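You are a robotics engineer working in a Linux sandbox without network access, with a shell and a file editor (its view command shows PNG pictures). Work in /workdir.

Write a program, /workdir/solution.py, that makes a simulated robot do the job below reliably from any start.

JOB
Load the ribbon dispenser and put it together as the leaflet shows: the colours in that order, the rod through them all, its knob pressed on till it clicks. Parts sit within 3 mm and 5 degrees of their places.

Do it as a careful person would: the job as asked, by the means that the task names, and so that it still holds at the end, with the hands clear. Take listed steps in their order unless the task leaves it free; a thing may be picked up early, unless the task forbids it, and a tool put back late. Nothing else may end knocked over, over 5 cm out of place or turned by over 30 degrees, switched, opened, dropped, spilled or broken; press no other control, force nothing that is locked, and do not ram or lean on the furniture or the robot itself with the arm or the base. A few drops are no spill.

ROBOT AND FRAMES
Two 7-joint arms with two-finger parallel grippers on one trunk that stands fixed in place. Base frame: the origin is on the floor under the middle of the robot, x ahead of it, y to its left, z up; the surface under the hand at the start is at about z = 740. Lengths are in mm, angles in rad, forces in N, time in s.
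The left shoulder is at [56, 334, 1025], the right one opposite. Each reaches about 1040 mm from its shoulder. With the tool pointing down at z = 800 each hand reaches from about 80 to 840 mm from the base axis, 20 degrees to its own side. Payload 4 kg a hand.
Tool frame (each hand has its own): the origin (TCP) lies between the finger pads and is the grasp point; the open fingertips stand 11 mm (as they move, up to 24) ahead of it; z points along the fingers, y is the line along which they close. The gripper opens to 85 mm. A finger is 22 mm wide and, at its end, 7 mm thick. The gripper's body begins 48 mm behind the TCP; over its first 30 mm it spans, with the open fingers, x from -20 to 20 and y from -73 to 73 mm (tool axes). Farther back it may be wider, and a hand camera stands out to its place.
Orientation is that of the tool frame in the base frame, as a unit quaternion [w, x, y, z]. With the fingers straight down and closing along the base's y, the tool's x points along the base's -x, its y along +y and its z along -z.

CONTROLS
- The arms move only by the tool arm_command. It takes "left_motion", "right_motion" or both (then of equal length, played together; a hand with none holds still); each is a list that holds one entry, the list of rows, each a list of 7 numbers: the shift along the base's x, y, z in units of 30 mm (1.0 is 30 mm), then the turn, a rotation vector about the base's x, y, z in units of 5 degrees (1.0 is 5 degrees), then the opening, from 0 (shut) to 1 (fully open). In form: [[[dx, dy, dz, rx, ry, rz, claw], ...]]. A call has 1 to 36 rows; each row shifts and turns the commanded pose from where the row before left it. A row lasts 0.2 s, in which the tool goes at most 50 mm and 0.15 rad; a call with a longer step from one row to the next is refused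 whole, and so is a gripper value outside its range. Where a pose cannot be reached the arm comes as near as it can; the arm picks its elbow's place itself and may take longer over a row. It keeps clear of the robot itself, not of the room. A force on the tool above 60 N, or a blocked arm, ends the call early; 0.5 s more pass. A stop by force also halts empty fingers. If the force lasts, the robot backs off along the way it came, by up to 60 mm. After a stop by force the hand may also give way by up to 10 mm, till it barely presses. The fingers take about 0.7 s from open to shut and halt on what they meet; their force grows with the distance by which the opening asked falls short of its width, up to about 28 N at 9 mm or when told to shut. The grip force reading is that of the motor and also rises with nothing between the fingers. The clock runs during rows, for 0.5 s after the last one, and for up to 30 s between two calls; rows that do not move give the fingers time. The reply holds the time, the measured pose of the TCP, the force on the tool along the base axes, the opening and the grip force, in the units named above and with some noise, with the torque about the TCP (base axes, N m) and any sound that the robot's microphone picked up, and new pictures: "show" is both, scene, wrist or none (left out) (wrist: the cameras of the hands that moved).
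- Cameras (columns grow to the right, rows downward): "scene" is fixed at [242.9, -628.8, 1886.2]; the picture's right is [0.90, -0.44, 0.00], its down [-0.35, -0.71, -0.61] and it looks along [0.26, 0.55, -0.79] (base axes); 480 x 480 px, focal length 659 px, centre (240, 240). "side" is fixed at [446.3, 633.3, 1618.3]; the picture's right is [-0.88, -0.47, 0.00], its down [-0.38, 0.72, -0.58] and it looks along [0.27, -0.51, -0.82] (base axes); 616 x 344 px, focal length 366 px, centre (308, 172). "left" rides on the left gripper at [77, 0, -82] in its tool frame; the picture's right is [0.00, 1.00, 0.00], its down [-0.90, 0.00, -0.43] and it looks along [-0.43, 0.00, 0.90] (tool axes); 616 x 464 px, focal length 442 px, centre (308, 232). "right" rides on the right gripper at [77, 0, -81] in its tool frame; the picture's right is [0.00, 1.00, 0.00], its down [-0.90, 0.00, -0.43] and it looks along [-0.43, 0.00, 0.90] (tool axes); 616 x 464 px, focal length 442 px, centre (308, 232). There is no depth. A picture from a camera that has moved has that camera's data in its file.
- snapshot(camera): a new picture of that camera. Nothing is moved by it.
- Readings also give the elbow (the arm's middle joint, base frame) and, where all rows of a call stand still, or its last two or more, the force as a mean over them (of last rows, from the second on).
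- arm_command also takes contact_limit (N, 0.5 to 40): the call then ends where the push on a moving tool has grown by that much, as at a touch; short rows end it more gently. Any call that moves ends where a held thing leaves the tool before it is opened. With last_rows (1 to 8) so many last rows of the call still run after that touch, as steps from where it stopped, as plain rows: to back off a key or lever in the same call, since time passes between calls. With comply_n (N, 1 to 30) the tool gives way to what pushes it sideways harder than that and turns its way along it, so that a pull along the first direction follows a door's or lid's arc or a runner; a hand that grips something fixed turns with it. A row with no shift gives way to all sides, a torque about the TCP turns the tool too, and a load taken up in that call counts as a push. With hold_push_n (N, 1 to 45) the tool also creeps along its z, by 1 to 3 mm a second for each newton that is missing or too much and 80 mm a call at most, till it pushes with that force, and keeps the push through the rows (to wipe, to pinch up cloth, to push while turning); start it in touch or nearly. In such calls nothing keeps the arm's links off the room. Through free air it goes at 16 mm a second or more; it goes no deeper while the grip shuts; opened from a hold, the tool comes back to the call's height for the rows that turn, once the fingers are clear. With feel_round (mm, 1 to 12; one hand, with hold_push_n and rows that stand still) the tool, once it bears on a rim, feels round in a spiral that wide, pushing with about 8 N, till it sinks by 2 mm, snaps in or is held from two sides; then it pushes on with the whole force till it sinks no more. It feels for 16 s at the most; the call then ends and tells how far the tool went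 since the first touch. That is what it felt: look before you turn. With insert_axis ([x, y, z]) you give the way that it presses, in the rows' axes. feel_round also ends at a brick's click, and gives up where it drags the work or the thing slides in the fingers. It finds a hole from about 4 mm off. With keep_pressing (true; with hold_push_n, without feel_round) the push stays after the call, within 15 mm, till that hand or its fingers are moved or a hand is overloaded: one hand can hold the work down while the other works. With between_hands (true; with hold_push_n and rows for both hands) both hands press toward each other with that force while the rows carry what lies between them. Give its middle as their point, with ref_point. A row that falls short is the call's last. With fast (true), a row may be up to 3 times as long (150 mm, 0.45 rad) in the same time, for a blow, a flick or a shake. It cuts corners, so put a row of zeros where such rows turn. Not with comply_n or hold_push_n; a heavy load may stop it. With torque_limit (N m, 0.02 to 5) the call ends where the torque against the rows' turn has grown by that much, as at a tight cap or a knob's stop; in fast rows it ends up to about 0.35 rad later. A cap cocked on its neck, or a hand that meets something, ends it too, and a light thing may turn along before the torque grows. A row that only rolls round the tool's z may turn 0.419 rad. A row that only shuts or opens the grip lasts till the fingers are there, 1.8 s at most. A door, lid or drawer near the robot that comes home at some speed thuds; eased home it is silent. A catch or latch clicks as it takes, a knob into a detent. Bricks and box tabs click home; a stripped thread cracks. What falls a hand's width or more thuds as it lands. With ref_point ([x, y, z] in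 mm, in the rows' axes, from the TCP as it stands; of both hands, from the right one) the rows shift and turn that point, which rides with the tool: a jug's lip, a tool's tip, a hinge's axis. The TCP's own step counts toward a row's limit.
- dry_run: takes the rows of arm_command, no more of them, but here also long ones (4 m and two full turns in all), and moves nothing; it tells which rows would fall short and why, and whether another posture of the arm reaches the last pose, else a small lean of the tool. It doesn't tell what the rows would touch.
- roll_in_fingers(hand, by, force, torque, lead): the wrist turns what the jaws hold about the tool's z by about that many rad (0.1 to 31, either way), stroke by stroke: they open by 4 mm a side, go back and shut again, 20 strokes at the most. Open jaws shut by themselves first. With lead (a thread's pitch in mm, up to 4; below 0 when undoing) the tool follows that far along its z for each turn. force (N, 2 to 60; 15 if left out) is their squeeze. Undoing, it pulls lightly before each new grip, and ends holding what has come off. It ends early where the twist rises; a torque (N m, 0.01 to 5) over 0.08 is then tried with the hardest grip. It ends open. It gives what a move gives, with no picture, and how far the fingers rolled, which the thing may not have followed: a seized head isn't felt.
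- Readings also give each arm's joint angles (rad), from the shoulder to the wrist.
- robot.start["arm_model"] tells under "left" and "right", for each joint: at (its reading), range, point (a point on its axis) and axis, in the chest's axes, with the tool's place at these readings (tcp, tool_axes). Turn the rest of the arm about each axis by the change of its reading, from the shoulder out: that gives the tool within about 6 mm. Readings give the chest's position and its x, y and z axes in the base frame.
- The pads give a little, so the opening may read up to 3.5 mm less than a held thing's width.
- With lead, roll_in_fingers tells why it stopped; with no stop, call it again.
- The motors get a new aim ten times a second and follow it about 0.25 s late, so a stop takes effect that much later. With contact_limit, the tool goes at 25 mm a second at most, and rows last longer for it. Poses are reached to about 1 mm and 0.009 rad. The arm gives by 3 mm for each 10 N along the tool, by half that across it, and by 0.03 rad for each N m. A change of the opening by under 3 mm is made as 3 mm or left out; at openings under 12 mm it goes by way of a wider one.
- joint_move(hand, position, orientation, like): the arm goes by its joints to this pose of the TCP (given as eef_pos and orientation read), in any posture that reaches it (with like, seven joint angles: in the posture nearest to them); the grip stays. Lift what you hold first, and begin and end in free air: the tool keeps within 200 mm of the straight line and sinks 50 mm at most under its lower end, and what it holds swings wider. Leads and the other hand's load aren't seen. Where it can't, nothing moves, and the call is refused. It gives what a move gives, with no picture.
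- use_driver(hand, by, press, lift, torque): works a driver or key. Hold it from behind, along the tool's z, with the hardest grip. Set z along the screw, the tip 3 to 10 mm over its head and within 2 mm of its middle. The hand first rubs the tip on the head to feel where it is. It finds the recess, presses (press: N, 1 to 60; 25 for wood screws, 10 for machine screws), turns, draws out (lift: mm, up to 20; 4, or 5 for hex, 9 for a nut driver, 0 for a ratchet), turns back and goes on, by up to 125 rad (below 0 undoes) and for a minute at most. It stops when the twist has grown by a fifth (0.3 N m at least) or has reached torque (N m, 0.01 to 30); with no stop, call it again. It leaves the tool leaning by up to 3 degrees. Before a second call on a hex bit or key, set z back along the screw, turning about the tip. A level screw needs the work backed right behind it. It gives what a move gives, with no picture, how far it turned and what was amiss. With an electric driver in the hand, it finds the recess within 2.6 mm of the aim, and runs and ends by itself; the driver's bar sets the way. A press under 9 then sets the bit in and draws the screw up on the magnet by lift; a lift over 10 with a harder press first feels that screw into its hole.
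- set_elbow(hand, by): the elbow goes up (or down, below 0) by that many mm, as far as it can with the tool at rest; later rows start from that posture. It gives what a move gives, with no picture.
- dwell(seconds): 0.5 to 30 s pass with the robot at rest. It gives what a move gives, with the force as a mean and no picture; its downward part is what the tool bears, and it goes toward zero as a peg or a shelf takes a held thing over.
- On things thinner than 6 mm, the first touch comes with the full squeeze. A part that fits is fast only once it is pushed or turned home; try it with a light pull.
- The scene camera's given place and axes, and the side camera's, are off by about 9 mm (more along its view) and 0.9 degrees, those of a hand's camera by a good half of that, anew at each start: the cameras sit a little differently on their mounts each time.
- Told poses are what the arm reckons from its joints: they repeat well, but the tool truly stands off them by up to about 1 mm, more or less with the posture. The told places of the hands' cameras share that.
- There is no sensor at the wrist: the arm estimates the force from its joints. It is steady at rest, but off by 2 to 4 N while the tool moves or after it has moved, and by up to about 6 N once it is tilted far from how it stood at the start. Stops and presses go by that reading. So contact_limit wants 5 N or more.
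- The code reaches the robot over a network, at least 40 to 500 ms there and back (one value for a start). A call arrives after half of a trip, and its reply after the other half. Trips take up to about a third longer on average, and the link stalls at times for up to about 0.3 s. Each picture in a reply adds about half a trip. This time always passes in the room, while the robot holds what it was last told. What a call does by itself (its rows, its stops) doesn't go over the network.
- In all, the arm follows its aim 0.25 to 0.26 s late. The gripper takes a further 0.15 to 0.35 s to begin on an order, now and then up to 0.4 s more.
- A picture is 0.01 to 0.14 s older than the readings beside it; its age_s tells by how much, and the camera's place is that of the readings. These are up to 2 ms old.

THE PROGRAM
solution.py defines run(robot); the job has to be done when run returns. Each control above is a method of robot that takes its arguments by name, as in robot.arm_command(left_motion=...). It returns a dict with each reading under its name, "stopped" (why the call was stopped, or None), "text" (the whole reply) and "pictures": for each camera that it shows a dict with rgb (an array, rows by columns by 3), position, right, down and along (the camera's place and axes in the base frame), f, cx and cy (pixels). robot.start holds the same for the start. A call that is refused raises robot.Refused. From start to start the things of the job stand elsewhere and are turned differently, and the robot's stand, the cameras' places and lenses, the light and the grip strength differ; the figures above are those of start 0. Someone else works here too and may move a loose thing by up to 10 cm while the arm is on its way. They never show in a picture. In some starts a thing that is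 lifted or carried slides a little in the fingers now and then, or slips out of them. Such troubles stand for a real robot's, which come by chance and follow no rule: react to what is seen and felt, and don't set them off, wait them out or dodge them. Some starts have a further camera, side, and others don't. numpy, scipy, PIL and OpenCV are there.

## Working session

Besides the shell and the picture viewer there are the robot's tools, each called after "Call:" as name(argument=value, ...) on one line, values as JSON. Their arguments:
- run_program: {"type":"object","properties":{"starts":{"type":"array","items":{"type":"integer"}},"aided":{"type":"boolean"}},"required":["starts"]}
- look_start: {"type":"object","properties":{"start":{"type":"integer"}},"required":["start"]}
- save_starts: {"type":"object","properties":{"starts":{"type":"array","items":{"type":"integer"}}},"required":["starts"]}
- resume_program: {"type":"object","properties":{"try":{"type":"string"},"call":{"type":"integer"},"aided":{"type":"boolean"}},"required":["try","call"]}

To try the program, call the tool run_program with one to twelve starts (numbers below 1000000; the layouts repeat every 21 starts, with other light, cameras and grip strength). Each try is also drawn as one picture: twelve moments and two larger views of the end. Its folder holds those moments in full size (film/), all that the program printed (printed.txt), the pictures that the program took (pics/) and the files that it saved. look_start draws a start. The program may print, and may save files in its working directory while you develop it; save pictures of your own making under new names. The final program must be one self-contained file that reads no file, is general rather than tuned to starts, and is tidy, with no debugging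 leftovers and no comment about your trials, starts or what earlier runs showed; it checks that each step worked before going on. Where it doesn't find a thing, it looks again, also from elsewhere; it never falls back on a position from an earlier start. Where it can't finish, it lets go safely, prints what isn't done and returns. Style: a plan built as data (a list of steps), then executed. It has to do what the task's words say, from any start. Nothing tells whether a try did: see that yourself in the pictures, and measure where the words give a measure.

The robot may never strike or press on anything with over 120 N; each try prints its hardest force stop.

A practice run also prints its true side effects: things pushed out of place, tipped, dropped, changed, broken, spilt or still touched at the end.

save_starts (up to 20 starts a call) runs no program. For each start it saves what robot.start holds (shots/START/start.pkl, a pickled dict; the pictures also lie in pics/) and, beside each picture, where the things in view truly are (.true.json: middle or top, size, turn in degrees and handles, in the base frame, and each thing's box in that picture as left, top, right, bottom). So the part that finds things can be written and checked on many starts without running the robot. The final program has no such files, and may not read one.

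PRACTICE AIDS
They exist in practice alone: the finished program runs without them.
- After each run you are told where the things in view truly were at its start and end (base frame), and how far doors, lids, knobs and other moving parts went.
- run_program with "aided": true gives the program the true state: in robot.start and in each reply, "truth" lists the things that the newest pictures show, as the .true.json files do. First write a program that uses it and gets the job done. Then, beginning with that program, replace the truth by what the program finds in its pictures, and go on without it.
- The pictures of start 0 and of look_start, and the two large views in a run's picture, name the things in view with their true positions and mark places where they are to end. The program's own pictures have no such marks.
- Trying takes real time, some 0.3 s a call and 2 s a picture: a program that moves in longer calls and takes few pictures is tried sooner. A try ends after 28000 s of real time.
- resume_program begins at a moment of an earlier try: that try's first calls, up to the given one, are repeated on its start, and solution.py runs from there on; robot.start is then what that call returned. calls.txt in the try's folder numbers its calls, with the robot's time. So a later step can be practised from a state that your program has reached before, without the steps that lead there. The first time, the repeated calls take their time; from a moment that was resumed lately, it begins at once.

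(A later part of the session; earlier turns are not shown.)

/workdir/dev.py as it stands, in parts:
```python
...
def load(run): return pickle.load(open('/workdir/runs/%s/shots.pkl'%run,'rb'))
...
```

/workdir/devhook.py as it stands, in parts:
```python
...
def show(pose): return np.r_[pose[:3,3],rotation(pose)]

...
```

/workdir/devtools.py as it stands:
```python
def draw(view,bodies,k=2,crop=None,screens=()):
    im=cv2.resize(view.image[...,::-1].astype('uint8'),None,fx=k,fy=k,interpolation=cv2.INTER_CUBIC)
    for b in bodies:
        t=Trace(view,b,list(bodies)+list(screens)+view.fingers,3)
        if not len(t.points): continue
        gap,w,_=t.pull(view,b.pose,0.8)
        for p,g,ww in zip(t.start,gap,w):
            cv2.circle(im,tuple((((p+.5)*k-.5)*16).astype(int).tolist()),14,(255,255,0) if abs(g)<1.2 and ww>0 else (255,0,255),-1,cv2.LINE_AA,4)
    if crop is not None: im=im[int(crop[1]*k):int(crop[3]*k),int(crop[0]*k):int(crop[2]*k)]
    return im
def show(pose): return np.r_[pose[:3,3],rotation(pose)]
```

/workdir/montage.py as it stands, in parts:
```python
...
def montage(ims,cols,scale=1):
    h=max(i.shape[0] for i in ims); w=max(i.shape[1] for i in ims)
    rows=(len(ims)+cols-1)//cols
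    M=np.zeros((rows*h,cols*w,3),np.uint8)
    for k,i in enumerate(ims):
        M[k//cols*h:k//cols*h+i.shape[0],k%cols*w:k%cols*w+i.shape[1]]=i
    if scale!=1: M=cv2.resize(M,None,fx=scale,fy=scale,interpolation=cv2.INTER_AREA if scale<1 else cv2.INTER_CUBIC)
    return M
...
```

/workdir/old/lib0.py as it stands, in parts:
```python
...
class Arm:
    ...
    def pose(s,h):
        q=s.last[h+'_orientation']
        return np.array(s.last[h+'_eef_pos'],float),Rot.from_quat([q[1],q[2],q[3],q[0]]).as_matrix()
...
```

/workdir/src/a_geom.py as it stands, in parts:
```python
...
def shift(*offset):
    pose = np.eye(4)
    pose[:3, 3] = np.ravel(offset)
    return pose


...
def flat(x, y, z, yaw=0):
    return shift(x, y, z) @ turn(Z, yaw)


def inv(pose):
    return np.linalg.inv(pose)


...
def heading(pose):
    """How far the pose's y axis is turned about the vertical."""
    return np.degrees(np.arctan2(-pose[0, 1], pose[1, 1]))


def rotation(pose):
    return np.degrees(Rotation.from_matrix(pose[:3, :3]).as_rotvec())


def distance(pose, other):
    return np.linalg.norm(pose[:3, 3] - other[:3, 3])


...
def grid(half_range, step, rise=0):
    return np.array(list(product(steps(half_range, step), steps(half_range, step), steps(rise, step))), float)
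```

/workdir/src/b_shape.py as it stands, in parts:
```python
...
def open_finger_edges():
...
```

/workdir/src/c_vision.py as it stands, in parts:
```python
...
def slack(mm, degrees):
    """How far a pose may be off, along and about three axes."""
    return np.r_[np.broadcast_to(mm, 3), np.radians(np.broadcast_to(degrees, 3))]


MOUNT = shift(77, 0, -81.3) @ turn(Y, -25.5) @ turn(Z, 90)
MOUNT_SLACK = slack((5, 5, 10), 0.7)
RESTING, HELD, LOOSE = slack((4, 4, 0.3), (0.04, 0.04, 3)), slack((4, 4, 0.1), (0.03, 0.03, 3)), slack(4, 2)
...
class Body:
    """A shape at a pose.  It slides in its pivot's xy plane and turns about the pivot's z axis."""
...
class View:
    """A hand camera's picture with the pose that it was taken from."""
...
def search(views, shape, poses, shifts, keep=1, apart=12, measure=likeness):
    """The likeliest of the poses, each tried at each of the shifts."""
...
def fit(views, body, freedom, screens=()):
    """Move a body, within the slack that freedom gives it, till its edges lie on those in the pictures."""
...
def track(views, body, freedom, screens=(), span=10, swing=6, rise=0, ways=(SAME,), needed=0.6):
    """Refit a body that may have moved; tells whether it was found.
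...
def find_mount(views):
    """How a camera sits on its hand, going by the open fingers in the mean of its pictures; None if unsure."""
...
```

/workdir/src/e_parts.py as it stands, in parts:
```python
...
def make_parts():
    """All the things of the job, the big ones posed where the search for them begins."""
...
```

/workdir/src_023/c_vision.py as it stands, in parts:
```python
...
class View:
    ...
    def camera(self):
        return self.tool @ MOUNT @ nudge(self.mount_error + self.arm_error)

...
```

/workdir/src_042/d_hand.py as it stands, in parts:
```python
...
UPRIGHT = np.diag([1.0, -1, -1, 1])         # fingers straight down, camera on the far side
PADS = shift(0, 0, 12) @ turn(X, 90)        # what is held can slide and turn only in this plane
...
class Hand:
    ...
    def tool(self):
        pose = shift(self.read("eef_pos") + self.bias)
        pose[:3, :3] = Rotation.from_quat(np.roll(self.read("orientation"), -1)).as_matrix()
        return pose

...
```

```bash
cd /workdir && ls runs/043_start31/pics | grep png | tr '\n' ' '; echo; sed -n 1,200p runs/043_start31/calls.txt | cut -c1-110 | sed -n 18,62p; cat dev.py; cat montage.py
```

```text
000_left.png 000_right.png 000_scene.png 000_side.png 005_right.png 008_right.png 014_left.png 016_left.png 020_right.png 024_left.png 027_left.png 030_left.png 041_left.png 044_left.png 050_left.png 056_right.png 061_left.png 066_right.png 071_left.png 073_left.png 079_left.png 085_right.png 089_left.png 095_left.png 099_right.png 104_left.png 109_right.png 114_left.png 119_right.png 124_left.png 128_right.png 133_left.png 137_right.png 142_left.png 146_right.png 151_left.png 
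18 50.0 s arm_command
19 50.2 s snapshot
20 64.9 s arm_command
21 65.0 s snapshot
22 79.7 s arm_command
23 79.8 s snapshot
24 83.8 s arm_command
25 85.2 s arm_command
26 86.5 s arm_command
27 88.3 s arm_command
28 89.5 s arm_command
29 91.2 s arm_command
30 92.4 s arm_command
31 94.0 s arm_command
32 94.2 s snapshot
33 99.8 s arm_command
34 99.9 s snapshot
35 103.8 s arm_command
36 105.5 s arm_command
37 107.3 s arm_command
38 110.6 s arm_command
39 110.7 s snapshot
40 112.0 s arm_command
41 116.0 s arm_command
42 118.9 s arm_command
43 119.0 s snapshot
44 131.3 s arm_command
45 132.2 s arm_command
46 136.6 s arm_command
47 136.7 s snapshot
48 138.0 s arm_command
49 142.2 s arm_command
50 145.2 s arm_command
51 145.4 s snapshot
52 159.0 s arm_command
53 159.9 s arm_command
54 164.5 s arm_command
55 164.6 s snapshot
56 166.1 s arm_command
57 166.2 s snapshot
58 167.8 s arm_command
59 171.0 s arm_command
60 172.3 s arm_command
61 173.4 s arm_command
62 173.6 s snapshot
import pickle,sys,json,time,glob
import numpy as np
np.set_printoptions(suppress=True,linewidth=200,precision=2)
for f in sorted(glob.glob('/workdir/src/*.py')): exec(compile(open(f).read(),f,'exec'))
from montage import montage
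exec(open('/workdir/devtools.py').read())
WH={'032_start26':np.array([245,246,247.])}
def load(run): return pickle.load(open('/workdir/runs/%s/shots.pkl'%run,'rb'))
def views_of(run):
    d=pickle.load(open('/workdir/runs/%s/dev.pkl'%run,'rb')); files=sorted((f for f in glob.glob('/workdir/runs/%s/pics/*.png'%run) if not f.split('/')[-1].startswith('000')),key=lambda f:int(f.split('/')[-1].split('_')[0]))
    top=max(p[0] for p in d['pics']); files=files[len(files)-top:] if len(files)>=top else ['/workdir/runs/%s/f%03d.jpg'%(run,k+1) for k in range(top)]
    out={}
    class L(dict):
        def __missing__(s,n):
            _,rec,op,me,drawn=[p for p in d['pics'] if p[0]==n][0]
            if np.shape(me)==(6,): me=MOUNT@nudge(me)
            v=View({**rec,'rgb':cv2.imread(files[n-1])[...,::-1]},op,me); v.white=rec.get('white',WH.get(run,v.white)); v.drawn=dict(drawn); s[n]=v; return v
    r=L(); r.states=d['states']; return r
def st_parts(V,step):
    st=[v for k,v in V.states.items() if step in k][0][2]; P=make_parts()
    for n,p in P.items(): p.__dict__.update(st['parts'][n]); p.on=P.get(st['parts'][n].get('on'))
    return P
import sys,cv2,numpy as np
def montage(ims,cols,scale=1):
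    h=max(i.shape[0] for i in ims); w=max(i.shape[1] for i in ims)
    rows=(len(ims)+cols-1)//cols
    M=np.zeros((rows*h,cols*w,3),np.uint8)
    for k,i in enumerate(ims):
        M[k//cols*h:k//cols*h+i.shape[0],k%cols*w:k%cols*w+i.shape[1]]=i
    if scale!=1: M=cv2.resize(M,None,fx=scale,fy=scale,interpolation=cv2.INTER_AREA if scale<1 else cv2.INTER_CUBIC)
    return M
if __name__=='__main__':
    out=sys.argv[1]; cols=int(sys.argv[2]); sc=float(sys.argv[3])
    cv2.imwrite(out,montage([cv2.imread(f) for f in sys.argv[4:]],cols,sc))
```

```bash
cd /workdir && P=runs/043_start31/pics; python montage.py v/m.jpg 3 0.8 $P/030_left.png $P/041_left.png $P/044_left.png $P/050_left.png $P/056_right.png $P/061_left.png $P/071_left.png $P/073_left.png $P/079_left.png; cat $P/050_left.json; cat devtools.py
```

```text
{"position": [501.5, 158.4, 919.3], "right": [1.0, -0.0018, -0.0039], "down": [0.0001, -0.9018, 0.4323], "along": [-0.0044, -0.4323, -0.9017], "f": 441.9, "cx": 308.0, "cy": 232.0, "age_s": 0.051}def draw(view,bodies,k=2,crop=None,screens=()):
    im=cv2.resize(view.image[...,::-1].astype('uint8'),None,fx=k,fy=k,interpolation=cv2.INTER_CUBIC)
    for b in bodies:
        t=Trace(view,b,list(bodies)+list(screens)+view.fingers,3)
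        if not len(t.points): continue
        gap,w,_=t.pull(view,b.pose,0.8)
        for p,g,ww in zip(t.start,gap,w):
            cv2.circle(im,tuple((((p+.5)*k-.5)*16).astype(int).tolist()),14,(255,255,0) if abs(g)<1.2 and ww>0 else (255,0,255),-1,cv2.LINE_AA,4)
    if crop is not None: im=im[int(crop[1]*k):int(crop[3]*k),int(crop[0]*k):int(crop[2]*k)]
    return im
def show(pose): return np.r_[pose[:3,3],rotation(pose)]
```

View /workdir/v/m.jpg

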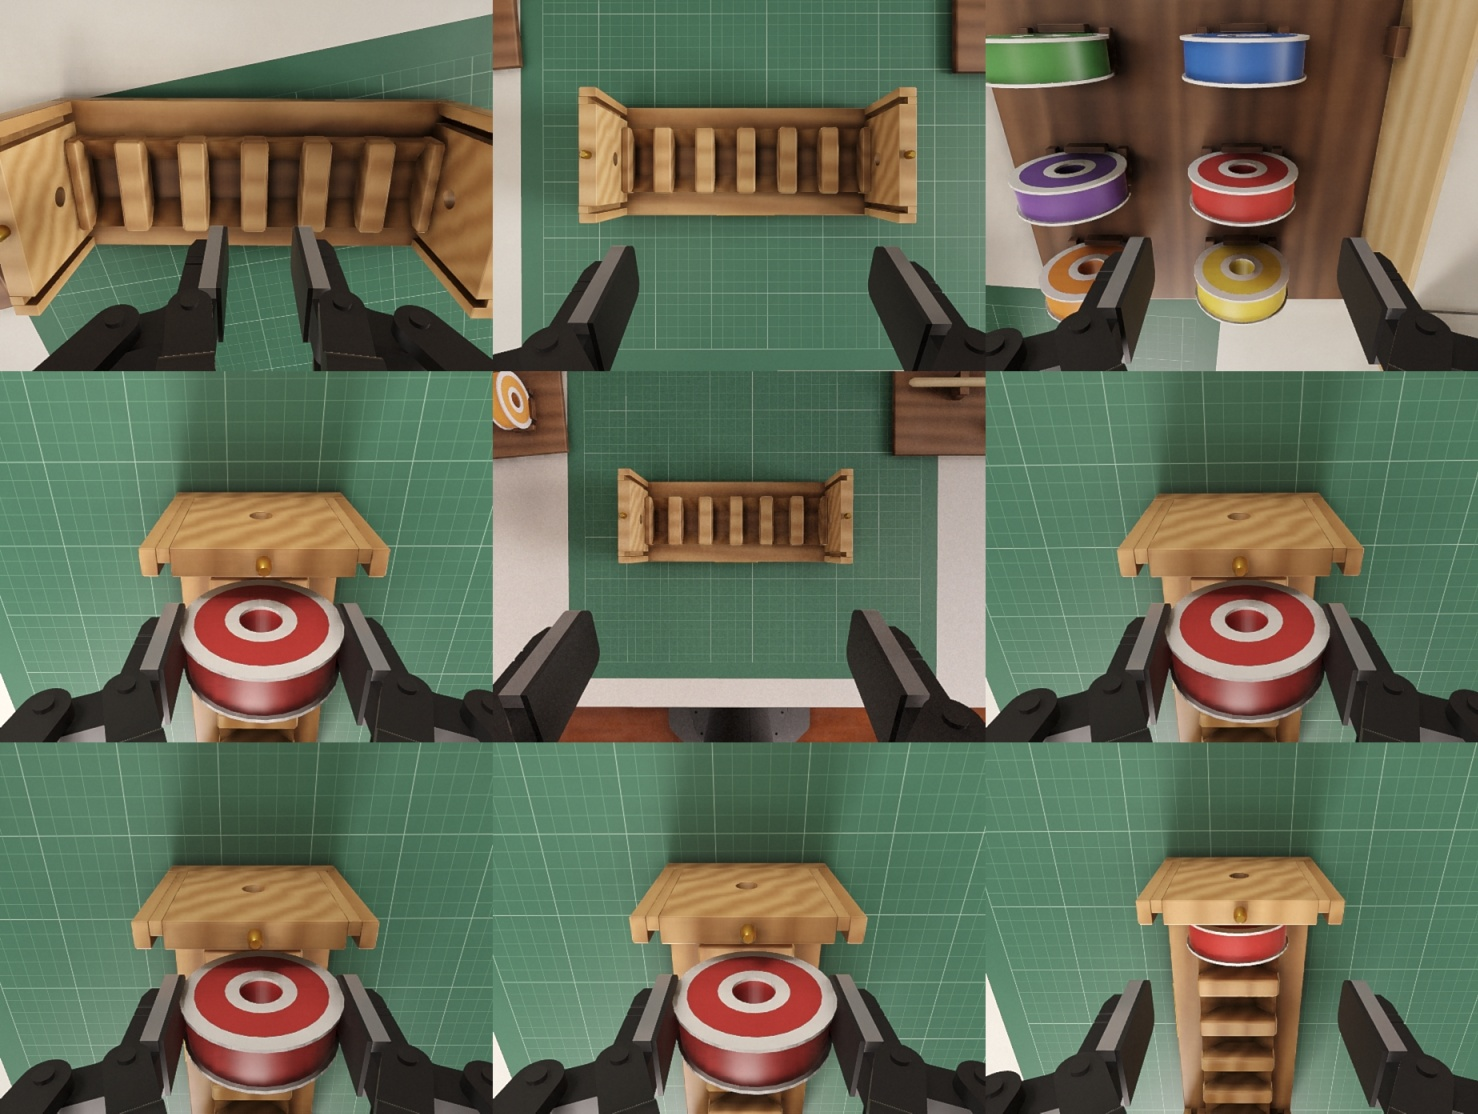

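```bash
cd /workdir && cat > rp.py <<'E'
from dev import *
def pic(run,name):
    d='/workdir/runs/%s/pics/'%run; rec=json.load(open(d+name+'.json')); rec['rgb']=cv2.imread(d+name+'.png')[...,::-1]; return rec
def mount_of(run,a,b): return find_mount([View(pic(run,n),85,MOUNT) for n in (a,b)])
E
cat > t20.py <<'E'
from rp import *
run='043_start31'
ml=mount_of(run,'014_left','016_left'); mr=mount_of(run,'005_right','008_right'); print(show(inv(MOUNT)@ml),show(inv(MOUNT)@mr))
P=make_parts(); fr=P['frame']; ims=[]
for n,op,reel in (('041_left',85,0),('050_left',57,1),('061_left',57,1),('071_left',57,1),('073_left',57,1),('079_left',70,2),('089_left',70,2)):
    v=View(pic(run,n),op,ml); fr.pose=flat(502,-1,740,0); scr=[]
    r=P['red reel']
    if reel==1:
        r.pose=v.tool@inv(r.grips[0]); r.pivot=inv(inv(v.tool)@r.pose)@PADS; scr=[r]
    if reel==2: r.pose=fr.pose@r.seat; scr=[r]
    ok=track([v],fr,RESTING,scr,needed=0.0); print(n,'%.2f'%fr.match,fr.seen,show(fr.pose))
    ims.append(draw(v,[fr],1.6,(120,60,500,464),scr))
cv2.imwrite('v/m.jpg',montage(ims[:6],3),[1,92])
E
python t20.py
```

```text
[ -4.77   0.15 -11.39   0.16  -0.25  -0.06] [ 6.56  3.41 -1.4  -0.18 -0.4   0.2 ]
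041_left 0.86 992 [501.75  -1.86 736.89  -0.01   0.04  -0.03]
050_left 0.50 317 [503.27  -1.92 739.92  -0.04  -0.01   0.55]
061_left 0.60 309 [503.86  -2.1  740.29  -0.02  -0.     0.03]
071_left 0.60 317 [503.66  -2.25 739.84  -0.04  -0.     0.05]
073_left 0.49 300 [502.42  -2.53 739.79   0.     0.     1.14]
079_left 0.53 567 [501.92  -2.14 738.21  -0.07   0.03  -0.05]
089_left 0.44 537 [501.67  -2.16 738.79  -0.05   0.01  -0.15]
```

View /workdir/v/m.jpg

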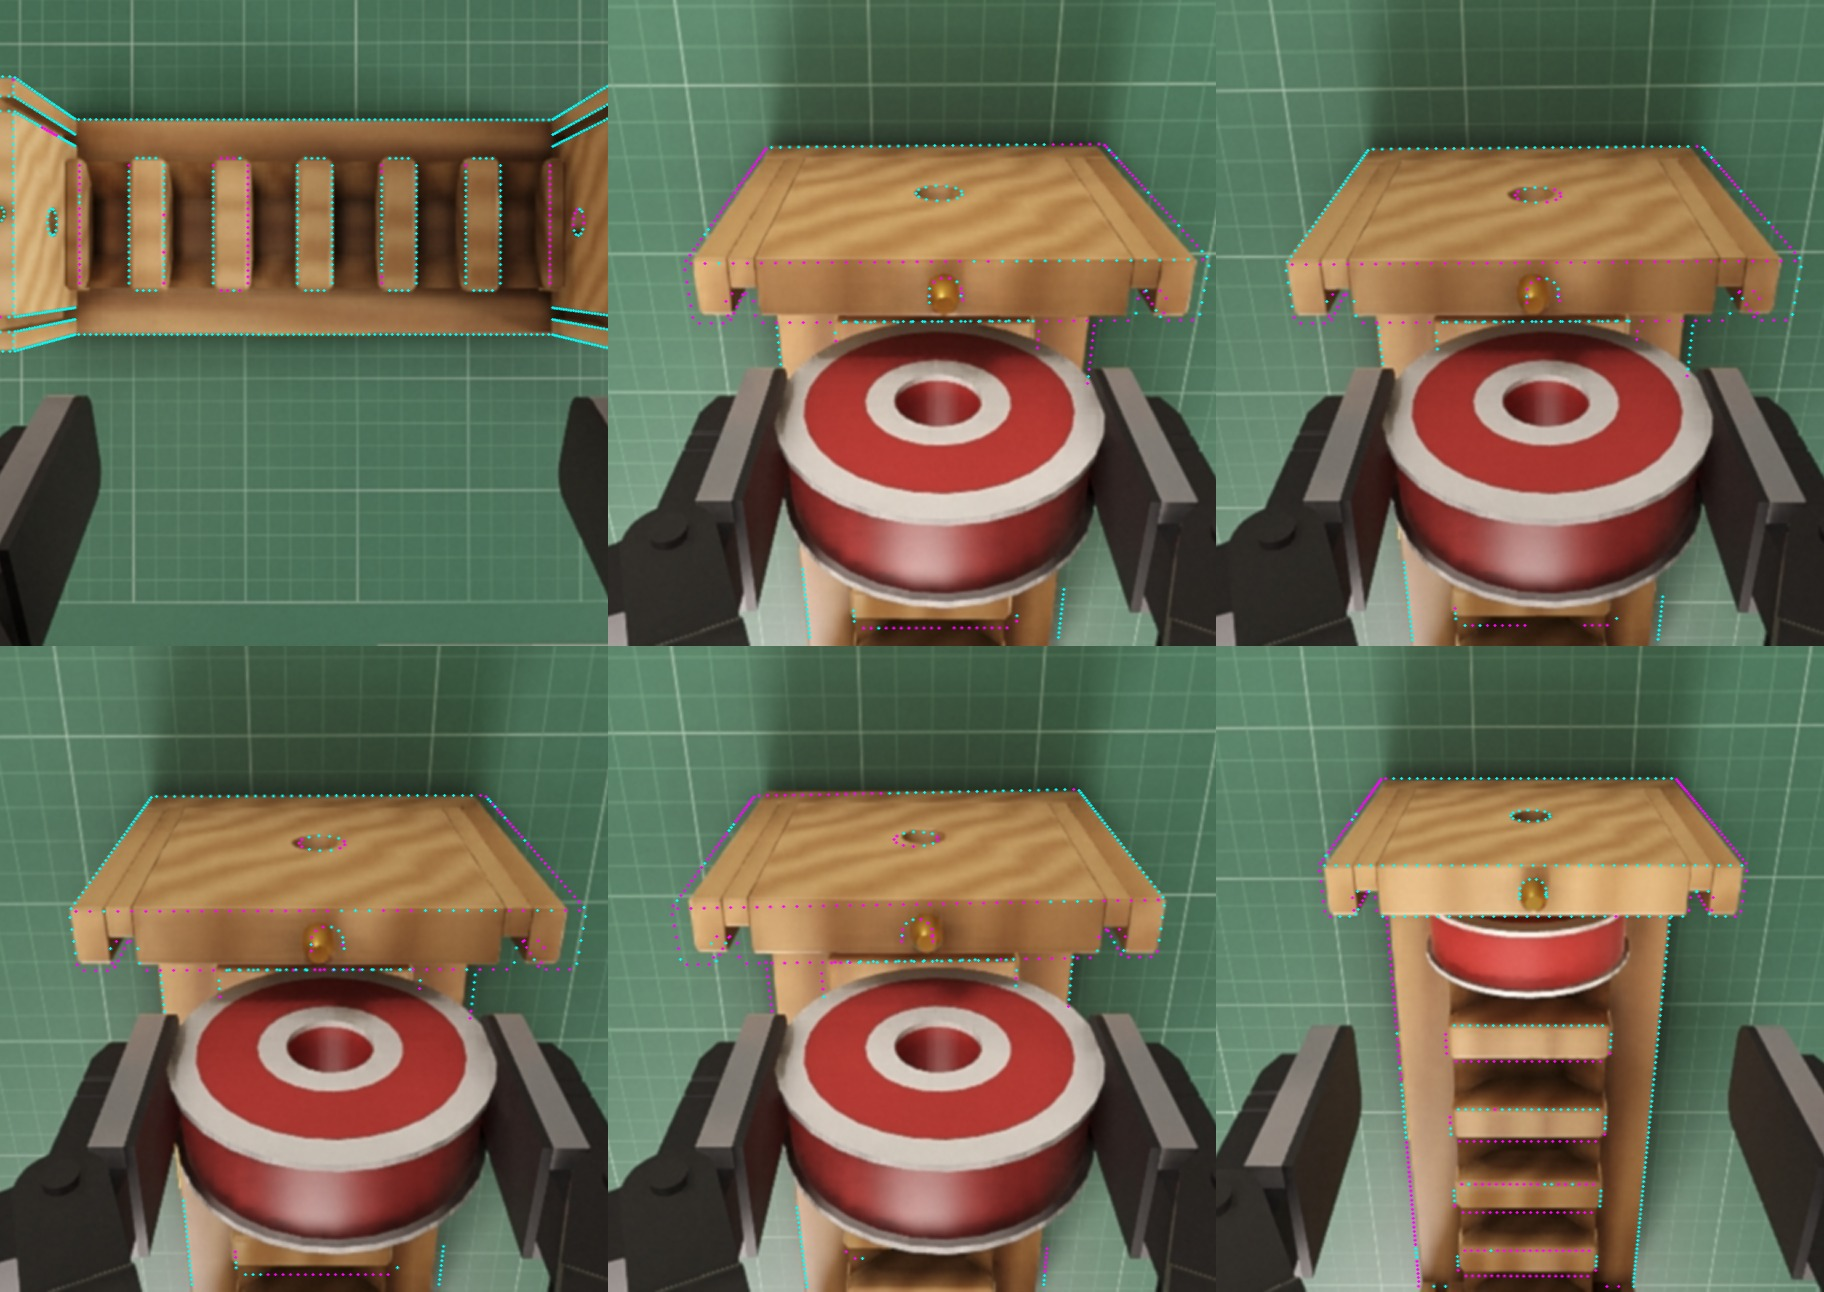

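```bash
cd /workdir && cat > t21.py <<'E'
from rp import *
run='043_start31'
vs=[View(pic(run,n),85,MOUNT) for n in ('014_left','016_left')]
view=vs[0]; view.image,view.fingers=np.mean([e.image for e in vs],axis=0),[]
fingers=Body(open_finger_edges(),view.tool,MOUNT)
shifts=grid(13,0.8,13)*[1,1,2]@view.camera[:3,:3].T
ims=[]
for g in search([view],fingers.shape,[view.tool],shifts,6,5):
    b=Body(fingers.shape,g,MOUNT); fit([view],b,MOUNT_SLACK); print('%.2f'%b.match,b.seen,show(inv(MOUNT)@inv(g)@view.camera),show(inv(MOUNT)@inv(b.pose)@view.camera))
    if len(ims)<4: ims+= [draw(view,[b],3,(0,290,220,464)),draw(view,[b],3,(396,290,616,464))]
cv2.imwrite('v/m.jpg',montage(ims,2),[1,92])
ml=mount_of(run,'014_left','016_left')
P=make_parts(); fr=P['frame']
for n,op,reel in (('027_left',85,0),('041_left',85,0),('050_left',57,1),('073_left',57,1),('079_left',70,2)):
    v=View(pic(run,n),op,ml); scr=[]; r=P['red reel']; fr.pose=flat(502,-1,740,0) if n>'03' else flat(651,13,740,-11)
    if reel==1: r.pose=v.tool@inv(r.grips[0]); scr=[r]
    if reel==2: r.pose=fr.pose@r.seat; scr=[r]
    fr.pose=shift(0,0,-4)@fr.pose
    for _ in range(2): track([v],fr,slack(4,(.04,.04,3)),scr,needed=0.0,rise=4)
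    print(n,'%.2f'%fr.match,fr.seen,show(fr.pose),'dist %.0f'%distance(fr.pose,v.camera))
E
python t21.py
```

```text
0.98 154 [ -5.6   0.  -11.2  -0.    0.   -0. ] [ -4.77   0.15 -11.39   0.16  -0.25  -0.06]
0.98 154 [ -4.8   2.4 -16.   -0.    0.   -0. ] [ -4.76   0.16 -11.39   0.16  -0.25  -0.06]
0.98 154 [-5.6 -2.4 -6.4 -0.   0.  -0. ] [ -4.77   0.14 -11.39   0.15  -0.25  -0.06]
0.62 154 [ -5.6   4.  -20.8  -0.    0.   -0. ] [ -4.77   4.39 -20.5    0.11  -0.22   0.  ]
0.39 151 [-8.8  2.4 -1.6 -0.   0.  -0. ] [-7.66  2.1  -1.22  0.2  -0.22  0.63]
0.68 154 [-4.8 -4.  -1.6 -0.   0.  -0. ] [-4.81 -3.65 -3.61  0.09 -0.22 -0.06]
027_left 0.94 989 [650.78  12.23 735.81  -0.01   0.02 -11.27] dist 437
041_left 0.94 992 [501.79  -2.02 735.68   0.     0.04  -0.02] dist 316
050_left 0.86 300 [502.24  -3.73 734.4    0.04  -0.03   0.09] dist 257
073_left 0.87 306 [502.27  -3.75 734.7    0.02  -0.02   0.12] dist 264
079_left 0.94 567 [502.4   -3.45 734.99  -0.08  -0.04   0.07] dist 279
```

View /workdir/v/m.jpg

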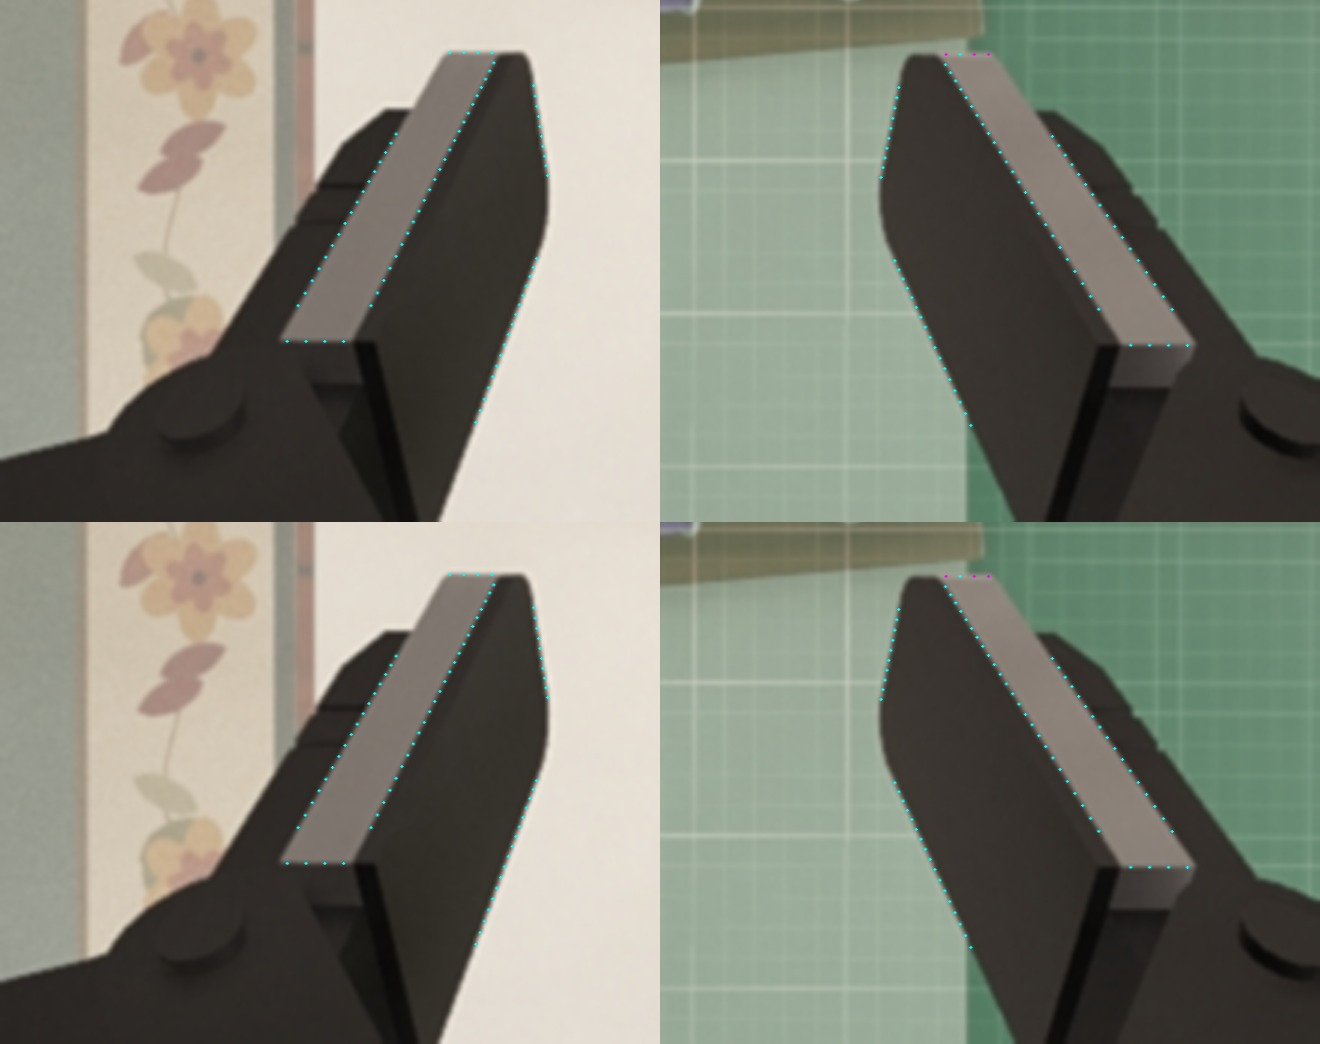

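Call:
save_starts(starts=[30,31,32,33,34,35])

```text
shots/30: start.pkl, pics/000_scene.true.json, pics/000_right.true.json, pics/000_left.true.json, pics/000_side.true.json
shots/31: start.pkl, pics/000_scene.true.json, pics/000_right.true.json, pics/000_left.true.json, pics/000_side.true.json
shots/32: start.pkl, pics/000_scene.true.json, pics/000_right.true.json, pics/000_left.true.json, pics/000_side.true.json
shots/33: start.pkl, pics/000_scene.true.json, pics/000_right.true.json, pics/000_left.true.json, pics/000_side.true.json
shots/34: start.pkl, pics/000_scene.true.json, pics/000_right.true.json, pics/000_left.true.json, pics/000_side.true.json
shots/35: start.pkl, pics/000_scene.true.json, pics/000_right.true.json, pics/000_left.true.json, pics/000_side.true.json
```

```bash
cd /workdir && cat > t22.py <<'E'
from rp import *
for s in [*range(20),*range(30,36)]:
    st=pickle.load(open('shots/%d/start.pkl'%s,'rb')); out=[]
    for h in ('left','right'):
        p=st['pictures'][h]; told=shift(p['position']); told[:3,:3]=np.array([p['right'],p['down'],p['along']]).T
        tool=shift(st[h+'_eef_pos']); tool[:3,:3]=Rotation.from_quat(np.roll(st[h+'_orientation'],-1)).as_matrix()
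        out+=[(inv(tool)@told)[:3,3],rotation(inv(tool@MOUNT)@told),p['f']]
    print(s,*out,st['chest position'])
run='043_start31'
mr=mount_of(run,'005_right','008_right'); fr=make_parts()['frame']
for n in ('056_right','066_right'):
    v=View(pic(run,n),85,mr); fr.pose=flat(502,-1,738,0)
    for _ in range(2): track([v],fr,slack(4,(.04,.04,3)),[],needed=0.0,rise=4)
    print(n,'%.2f'%fr.match,fr.seen,show(fr.pose),'dist %.0f'%distance(fr.pose,v.camera))
E
python t22.py
```

```text
0 [ 76.94  -1.   -81.35] [-0.01 -0.1  -0.03] 441.9 [ 77.06  -0.45 -81.45] [-0.08 -0.08  0.01] 441.9 [0.1, 0.2, 1024.8]
1 [ 76.34   0.75 -81.45] [-0.    0.01  0.06] 441.9 [ 76.6   0.1 -81.3] [-0.02  0.01 -0.01] 441.9 [-0.1, 0.2, 1024.7]
2 [ 78.2   0.  -81.2] [ 0.03  0.01 -0.01] 441.9 [ 77.1   0.2 -81.6] [0.08 0.   0.02] 441.9 [-0.1, -0.1, 1024.8]
3 [ 77.7   0.2 -80.9] [0.04 0.11 0.01] 441.9 [ 76.94   0.18 -81.45] [0.1  0.08 0.02] 441.9 [0.2, 0.1, 1024.7]
4 [ 76.2  -0.8 -80.8] [0.09 0.01 0.04] 441.9 [ 77.1   -0.24 -81.3 ] [0.08 0.03 0.06] 441.9 [-0.0, 0.3, 1024.6]
5 [ 76.7    0.66 -81.1 ] [-0.03 -0.02 -0.07] 441.9 [ 76.5   0.1 -81.7] [ 0.02  0.06 -0.03] 441.9 [0.0, -0.0, 1024.9]
6 [ 77.4  -0.7 -81.2] [-0.02  0.11 -0.04] 441.9 [ 77.34  -0.25 -81.75] [-0.02  0.14 -0.04] 441.9 [0.0, -0.0, 1024.7]
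7 [ 76.7   0.7 -81.3] [ 0.08 -0.03 -0.06] 441.9 [ 76.63   0.3  -81.39] [ 0.02 -0.06 -0.05] 441.9 [0.0, -0.0, 1024.8]
8 [ 76.7  -0.9 -81.1] [ 0.08 -0.   -0.09] 441.9 [ 77.1  -0.3 -81.6] [ 0.07  0.02 -0.06] 441.9 [-0.2, 0.1, 1024.8]
9 [ 77.    -0.68 -81.1 ] [-0.03 -0.01  0.05] 441.9 [ 79.    -0.56 -80.5 ] [-0.02  0.12 -0.01] 441.9 [-0.1, 0.1, 1024.5]
10 [ 76.6  -0.6 -81.4] [0.07 0.02 0.01] 441.9 [ 76.6  -0.2 -81.5] [0.04 0.01 0.05] 441.9 [-0.1, -0.1, 1024.9]
11 [ 76.1    0.65 -81.  ] [-0.05 -0.01  0.02] 441.9 [ 76.4   0.3 -81.4] [-0.04  0.   -0.03] 441.9 [-0.0, -0.1, 1024.8]
12 [ 77.1   -0.55 -80.9 ] [-0.01  0.    0.11] 441.9 [ 76.97  -0.5  -81.51] [0.05 0.02 0.08] 441.9 [-0.0, 0.1, 1024.6]
13 [ 76.6   1.1 -81.3] [-0.01 -0.02 -0.09] 441.9 [ 77.     0.36 -81.9 ] [-0.01 -0.03 -0.06] 441.9 [0.2, -0.0, 1024.8]
14 [ 77.8  -0.2 -80.9] [-0.05 -0.05 -0.  ] 441.9 [ 79.4   -0.02 -80.7 ] [-0.04 -0.12  0.02] 441.9 [0.1, 0.1, 1024.8]
15 [ 76.2  -0.5 -80.9] [-0.02 -0.01 -0.07] 441.9 [ 76.4  -0.1 -81.2] [-0.01 -0.06 -0.1 ] 441.9 [0.1, -0.0, 1024.8]
16 [ 77.74  -0.5  -81.06] [ 0.03 -0.12 -0.08] 441.9 [ 77.3    0.15 -81.7 ] [ 0.03 -0.07 -0.08] 441.9 [-0.1, -0.0, 1024.6]
17 [ 77.2  -0.6 -81.2] [-0.06  0.06 -0.  ] 441.9 [ 77.1  -0.3 -81.7] [-0.04  0.09  0.  ] 441.9 [0.0, -0.2, 1024.9]
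18 [ 76.04   0.05 -81.15] [ 0.   -0.13  0.03] 441.9 [ 76.44  -0.4  -81.75] [ 0.04 -0.07  0.01] 441.9 [-0.1, 0.1, 1024.8]
19 [ 77.44   0.2  -81.26] [-0.06  0.1  -0.16] 441.9 [ 76.86   0.1  -81.35] [-0.04  0.13 -0.13] 441.9 [-0.0, 0.1, 1024.7]
30 [ 77.    -0.75 -81.4 ] [ 0.08  0.12 -0.05] 441.9 [ 76.74  -0.39 -81.75] [ 0.06  0.05 -0.06] 441.9 [-0.1, 0.0, 1024.9]
31 [ 75.3   -0.15 -77.3 ] [-0.04 -0.02 -0.03] 441.9 [ 76.84  -0.16 -81.75] [ 0.01  0.01 -0.04] 441.9 [-0.1, 0.2, 1025.0]
32 [ 77.9   -0.14 -81.1 ] [-0.06  0.04  0.01] 441.9 [ 77.3    0.35 -81.6 ] [-0.03  0.03  0.02] 441.9 [-0.1, -0.0, 1024.6]
33 [ 76.64  -0.28 -81.05] [ 0.08 -0.11  0.07] 441.9 [ 76.9   -0.35 -81.3 ] [0.07 0.04 0.03] 441.9 [0.0, 0.0, 1024.7]
34 [ 76.4   0.5 -81. ] [-0.03  0.04 -0.01] 441.9 [ 76.4   0.2 -81.6] [ 0.   -0.   -0.03] 441.9 [0.0, 0.2, 1024.9]
35 [ 77.24  -0.7  -81.45] [ 0.03 -0.05  0.05] 441.9 [ 77.2   -0.31 -81.1 ] [-0.07 -0.07  0.04] 441.9 [0.1, -0.1, 1024.7]
056_right 0.91 996 [503.03  -2.21 740.86   0.     0.    -0.13] dist 422
066_right 0.94 994 [503.38  -1.85 740.91  -0.01  -0.01  -0.15] dist 422
```

```bash
cd /workdir && ls -d runs/*_start14 runs/*_start9 runs/*_start13; cat > t23.py <<'E'
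from rp import *
import re
for run in sys.argv[1:]:
    d=pickle.load(open('runs/%s/dev.pkl'%run,'rb')); recs={p[0]:p[1] for p in d['pics']}
    for hand in 'lr':
        A=[];b=[];rows=[]
        for l in open('runs/%s/log.txt'%run):
            m=re.match(r'  view p(\d+) (\w) bias \[(.*?)\]',l)
            if m and m[2]==hand and int(m[1]) in recs:
                p=recs[int(m[1])]; told=shift(p['position']); told[:3,:3]=np.array([p['right'],p['down'],p['along']]).T
                T=told@inv(MOUNT); bias=np.array(m[3].split(),float); A.append(np.c_[np.eye(3),T[:3,:3]]); b.append(bias); rows.append((T[:3,3],heading(T@UPRIGHT),bias))
        A=np.vstack(A); b=np.concatenate(b); x=np.linalg.lstsq(A,b,rcond=None)[0]; r=(A@x-b).reshape(-1,3)
        print(run,hand,len(r),'base',x[:3],'tool',x[3:],'res sd',r.std(0),'max',abs(r).max(0))
        if len(sys.argv)==2:
            for row in rows[::3]: print('   ',*row)
E
python t23.py $(ls -d runs/03[0-6]_start14 runs/03[0-6]_start9 runs/03[0-6]_start13 runs/032* | sed 's/runs.//'); python t23.py 032_start24
```

```text
runs/003_start13
runs/027_start13
runs/027_start9
runs/028_start14
runs/028_start9
runs/031_start13
runs/031_start9
runs/036_start14
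runs/041_start9
runs/042_start9
031_start13 l 44 base [-0.03  0.8  -0.48] tool [-0.01  0.02 -0.25] res sd [0.25 0.3  0.23] max [0.94 0.76 0.5 ]
031_start13 r 29 base [0.07 0.21 0.19] tool [-0.03 -0.04 -0.07] res sd [0.2  0.25 0.23] max [0.38 0.51 0.54]
031_start9 l 51 base [ 0.03 -0.79 -0.39] tool [-0.02  0.   -0.11] res sd [0.25 0.32 0.33] max [0.71 1.07 0.93]
031_start9 r 32 base [0.03 0.03 0.16] tool [1.89 0.24 0.81] res sd [0.24 0.29 0.24] max [0.5  0.9  0.58]
032_start24 l 43 base [0.74 0.39 0.12] tool [-0.15  0.05  0.36] res sd [0.21 0.33 0.29] max [0.56 1.18 1.4 ]
032_start24 r 12 base [ 0.11 -0.11  0.8 ] tool [-0.05 -0.02  0.63] res sd [0.3  0.29 0.25] max [0.73 0.48 0.59]
032_start25 l 43 base [ 0.64 -0.58 -0.11] tool [-0.13  0.03 -0.01] res sd [0.26 0.39 0.41] max [0.81 1.19 1.22]
032_start25 r 12 base [-0.03 -0.44  0.18] tool [ 0.1  -0.16  0.2 ] res sd [0.18 0.22 0.43] max [0.33 0.49 0.8 ]
032_start26 l 119 base [-0.84 -0.37 -0.28] tool [-0.16  0.03 -0.05] res sd [0.19 0.24 0.24] max [0.54 0.7  0.91]
032_start26 r 32 base [-0.42 -0.11  0.16] tool [-0.13  0.17 -0.18] res sd [0.19 0.27 0.34] max [0.54 0.82 1.1 ]
032_start27 l 42 base [-0.13  0.98 -0.16] tool [-0.22  0.04  0.03] res sd [0.22 0.27 0.23] max [0.56 0.65 0.86]
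032_start27 r 13 base [-0.12  0.37 -0.  ] tool [ 0.07  0.07 -0.11] res sd [0.15 0.23 0.17] max [0.32 0.64 0.34]
032_start28 l 45 base [-0.11 -0.65 -0.2 ] tool [-0.08 -0.    0.  ] res sd [0.18 0.2  0.24] max [0.64 0.59 0.6 ]
032_start28 r 13 base [-0.24 -0.17 -0.21] tool [-0.   -0.06 -0.37] res sd [0.16 0.23 0.3 ] max [0.45 0.4  0.63]
032_start29 l 39 base [ 0.85  0.05 -0.58] tool [-0.16 -0.04 -0.33] res sd [0.22 0.31 0.22] max [0.52 0.73 0.58]
032_start29 r 12 base [ 0.08 -0.09  0.19] tool [-0.02  0.15 -0.05] res sd [0.21 0.19 0.29] max [0.37 0.46 0.55]
036_start14 l 330 base [-0.78 -0.25 -0.24] tool [-0.11 -0.01 -0.02] res sd [0.19 0.2  0.22] max [1.37 0.76 1.1 ]
036_start14 r 84 base [-0.36 -0.01  0.24] tool [ 1.83 -0.    0.99] res sd [0.17 0.17 0.22] max [0.68 0.48 0.63]
032_start24 l 43 base [0.74 0.39 0.12] tool [-0.15  0.05  0.36] res sd [0.21 0.33 0.29] max [0.56 1.18 1.4 ]
    [ 582.88  220.07 1053.35] 0.24637033345123974 [ 0.78  0.48 -0.16]
    [ 614.15   49.94 1053.58] 0.06302533204416878 [ 0.75  0.44 -0.32]
    [753.04 446.5  853.21] 101.66473892702352 [ 0.94 -0.1  -0.18]
    [677.96 365.57 855.62] 101.08743880257455 [ 0.66  0.17 -0.37]
    [763.31 382.5  855.6 ] 101.18037814903212 [ 0.71 -0.1  -0.2 ]
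    [653.34 493.19 855.03] 101.00432192706147 [ 0.74 -0.11 -0.27]
    [738.14 509.87 855.61] 101.05991119956597 [ 0.93  0.17 -0.19]
    [665.74 429.07 855.63] 101.52006962130991 [ 0.64 -0.13 -0.17]
    [ 391.08 -121.72  929.13] -0.148968691058514 [ 0.88  0.98 -0.37]
    [617.97  31.76 836.18] 90.6302911802957 [ 0.97  0.06 -0.52]
    [361.34 143.91 975.52] 0.034377463582541845 [ 0.84  0.62 -0.18]
    [512.76 143.52 997.71] -0.08594360481196918 [0.46 0.31 0.01]
    [697.71 464.44 892.92] 101.52568397772801 [ 0.91  0.54 -0.28]
    [385.78 162.56 992.72] -0.06875490241337037 [ 0.68  0.36 -0.37]
    [390.86  24.77 968.83] -0.07448447140745243 [ 0.76  0.27 -0.07]
032_start24 r 12 base [ 0.11 -0.11  0.8 ] tool [-0.05 -0.02  0.63] res sd [0.3  0.29 0.25] max [0.73 0.48 0.59]
    [ 542.6  -221.11 1054.76] 0.10313229174075661 [0.1  0.39 0.27]
    [ 705.59 -309.15  846.11] -90.06875490241336 [ 0.39 -0.15  0.71]
    [ 754.01 -179.53  864.89] -89.902597268659 [-0.09  0.06  0.19]
    [ 590.94 -155.49  995.73] 0.2578292674707022 [-0.16 -0.09  0.23]
```

Call:
save_starts(starts=[1000,1001,1002,1003,1004,1005,1006,1007,1008,1009,1010,1011,1012,1013,1014,1015,1016,1017,1018,1019])

```text
shots/1000: start.pkl, pics/000_scene.true.json, pics/000_right.true.json, pics/000_left.true.json, pics/000_side.true.json
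shots/1001: start.pkl, pics/000_scene.true.json, pics/000_right.true.json, pics/000_left.true.json, pics/000_side.true.json
shots/1002: start.pkl, pics/000_scene.true.json, pics/000_right.true.json, pics/000_left.true.json, pics/000_side.true.json
shots/1003: start.pkl, pics/000_scene.true.json, pics/000_right.true.json, pics/000_left.true.json, pics/000_side.true.json
shots/1004: start.pkl, pics/000_scene.true.json, pics/000_right.true.json, pics/000_left.true.json, pics/000_side.true.json
shots/1005: start.pkl, pics/000_scene.true.json, pics/000_right.true.json, pics/000_left.true.json, pics/000_side.true.json
shots/1006: start.pkl, pics/000_scene.true.json, pics/000_right.true.json, pics/000_left.true.json, pics/000_side.true.json
shots/1007: start.pkl, pics/000_scene.true.json, pics/000_right.true.json, pics/000_left.true.json, pics/000_side.true.json
shots/1008: start.pkl, pics/000_scene.true.json, pics/000_right.true.json, pics/000_left.true.json, pics/000_side.true.json
shots/1009: start.pkl, pics/000_scene.true.json, pics/000_right.true.json, pics/000_left.true.json, pics/000_side.true.json
shots/1010: start.pkl, pics/000_scene.true.json, pics/000_right.true.json, pics/000_left.true.json, pics/000_side.true.json
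shots/1011: start.pkl, pics/000_scene.true.json, pics/000_right.true.json, pics/000_left.true.json, pics/000_side.true.json
shots/1012: start.pkl, pics/000_scene.true.json, pics/000_right.true.json, pics/000_left.true.json, pics/000_side.true.json
shots/1013: start.pkl, pics/000_scene.true.json, pics/000_right.true.json, pics/000_left.true.json, pics/000_side.true.json
shots/1014: start.pkl, pics/000_scene.true.json, pics/000_right.true.json, pics/000_left.true.json, pics/000_side.true.json
shots/1015: start.pkl, pics/000_scene.true.json, pics/000_right.true.json, pics/000_left.true.json, pics/000_side.true.json
shots/1016: start.pkl, pics/000_scene.true.json, pics/000_right.true.json, pics/000_left.true.json, pics/000_side.true.json
shots/1017: start.pkl, pics/000_scene.true.json, pics/000_right.true.json, pics/000_left.true.json, pics/000_side.true.json
shots/1018: start.pkl, pics/000_scene.true.json, pics/000_right.true.json, pics/000_left.true.json, pics/000_side.true.json
shots/1019: start.pkl, pics/000_scene.true.json, pics/000_right.true.json, pics/000_left.true.json, pics/000_side.true.json
```

Call:
save_starts(starts=[1020,1021,1022,1023,1024,1025,1026,1027,1028,1029,1030,1031,1032,1033,1034,1035,1036,1037,1038,1039])

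```text
shots/1020: start.pkl, pics/000_scene.true.json, pics/000_right.true.json, pics/000_left.true.json, pics/000_side.true.json
shots/1021: start.pkl, pics/000_scene.true.json, pics/000_right.true.json, pics/000_left.true.json, pics/000_side.true.json
shots/1022: start.pkl, pics/000_scene.true.json, pics/000_right.true.json, pics/000_left.true.json, pics/000_side.true.json
shots/1023: start.pkl, pics/000_scene.true.json, pics/000_right.true.json, pics/000_left.true.json, pics/000_side.true.json
shots/1024: start.pkl, pics/000_scene.true.json, pics/000_right.true.json, pics/000_left.true.json, pics/000_side.true.json
shots/1025: start.pkl, pics/000_scene.true.json, pics/000_right.true.json, pics/000_left.true.json, pics/000_side.true.json
shots/1026: start.pkl, pics/000_scene.true.json, pics/000_right.true.json, pics/000_left.true.json, pics/000_side.true.json
shots/1027: start.pkl, pics/000_scene.true.json, pics/000_right.true.json, pics/000_left.true.json, pics/000_side.true.json
shots/1028: start.pkl, pics/000_scene.true.json, pics/000_right.true.json, pics/000_left.true.json, pics/000_side.true.json
shots/1029: start.pkl, pics/000_scene.true.json, pics/000_right.true.json, pics/000_left.true.json, pics/000_side.true.json
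shots/1030: start.pkl, pics/000_scene.true.json, pics/000_right.true.json, pics/000_left.true.json, pics/000_side.true.json
shots/1031: start.pkl, pics/000_scene.true.json, pics/000_right.true.json, pics/000_left.true.json, pics/000_side.true.json
shots/1032: start.pkl, pics/000_scene.true.json, pics/000_right.true.json, pics/000_left.true.json, pics/000_side.true.json
shots/1033: start.pkl, pics/000_scene.true.json, pics/000_right.true.json, pics/000_left.true.json, pics/000_side.true.json
shots/1034: start.pkl, pics/000_scene.true.json, pics/000_right.true.json, pics/000_left.true.json, pics/000_side.true.json
shots/1035: start.pkl, pics/000_scene.true.json, pics/000_right.true.json, pics/000_left.true.json, pics/000_side.true.json
shots/1036: start.pkl, pics/000_scene.true.json, pics/000_right.true.json, pics/000_left.true.json, pics/000_side.true.json
shots/1037: start.pkl, pics/000_scene.true.json, pics/000_right.true.json, pics/000_left.true.json, pics/000_side.true.json
shots/1038: start.pkl, pics/000_scene.true.json, pics/000_right.true.json, pics/000_left.true.json, pics/000_side.true.json
shots/1039: start.pkl, pics/000_scene.true.json, pics/000_right.true.json, pics/000_left.true.json, pics/000_side.true.json
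```

Call:
save_starts(starts=[1040,1041,1042,1043,1044,1045,1046,1047,1048,1049,1050,1051,1052,1053,1054,1055,1056,1057,1058,1059])

```text
shots/1040: start.pkl, pics/000_scene.true.json, pics/000_right.true.json, pics/000_left.true.json, pics/000_side.true.json
shots/1041: start.pkl, pics/000_scene.true.json, pics/000_right.true.json, pics/000_left.true.json, pics/000_side.true.json
shots/1042: start.pkl, pics/000_scene.true.json, pics/000_right.true.json, pics/000_left.true.json, pics/000_side.true.json
shots/1043: start.pkl, pics/000_scene.true.json, pics/000_right.true.json, pics/000_left.true.json, pics/000_side.true.json
shots/1044: start.pkl, pics/000_scene.true.json, pics/000_right.true.json, pics/000_left.true.json, pics/000_side.true.json
shots/1045: start.pkl, pics/000_scene.true.json, pics/000_right.true.json, pics/000_left.true.json, pics/000_side.true.json
shots/1046: start.pkl, pics/000_scene.true.json, pics/000_right.true.json, pics/000_left.true.json, pics/000_side.true.json
shots/1047: start.pkl, pics/000_scene.true.json, pics/000_right.true.json, pics/000_left.true.json, pics/000_side.true.json
shots/1048: start.pkl, pics/000_scene.true.json, pics/000_right.true.json, pics/000_left.true.json, pics/000_side.true.json
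shots/1049: start.pkl, pics/000_scene.true.json, pics/000_right.true.json, pics/000_left.true.json, pics/000_side.true.json
shots/1050: start.pkl, pics/000_scene.true.json, pics/000_right.true.json, pics/000_left.true.json, pics/000_side.true.json
shots/1051: start.pkl, pics/000_scene.true.json, pics/000_right.true.json, pics/000_left.true.json, pics/000_side.true.json
shots/1052: start.pkl, pics/000_scene.true.json, pics/000_right.true.json, pics/000_left.true.json, pics/000_side.true.json
shots/1053: start.pkl, pics/000_scene.true.json, pics/000_right.true.json, pics/000_left.true.json, pics/000_side.true.json
shots/1054: start.pkl, pics/000_scene.true.json, pics/000_right.true.json, pics/000_left.true.json, pics/000_side.true.json
shots/1055: start.pkl, pics/000_scene.true.json, pics/000_right.true.json, pics/000_left.true.json, pics/000_side.true.json
shots/1056: start.pkl, pics/000_scene.true.json, pics/000_right.true.json, pics/000_left.true.json, pics/000_side.true.json
shots/1057: start.pkl, pics/000_scene.true.json, pics/000_right.true.json, pics/000_left.true.json, pics/000_side.true.json
shots/1058: start.pkl, pics/000_scene.true.json, pics/000_right.true.json, pics/000_left.true.json, pics/000_side.true.json
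shots/1059: start.pkl, pics/000_scene.true.json, pics/000_right.true.json, pics/000_left.true.json, pics/000_side.true.json
```

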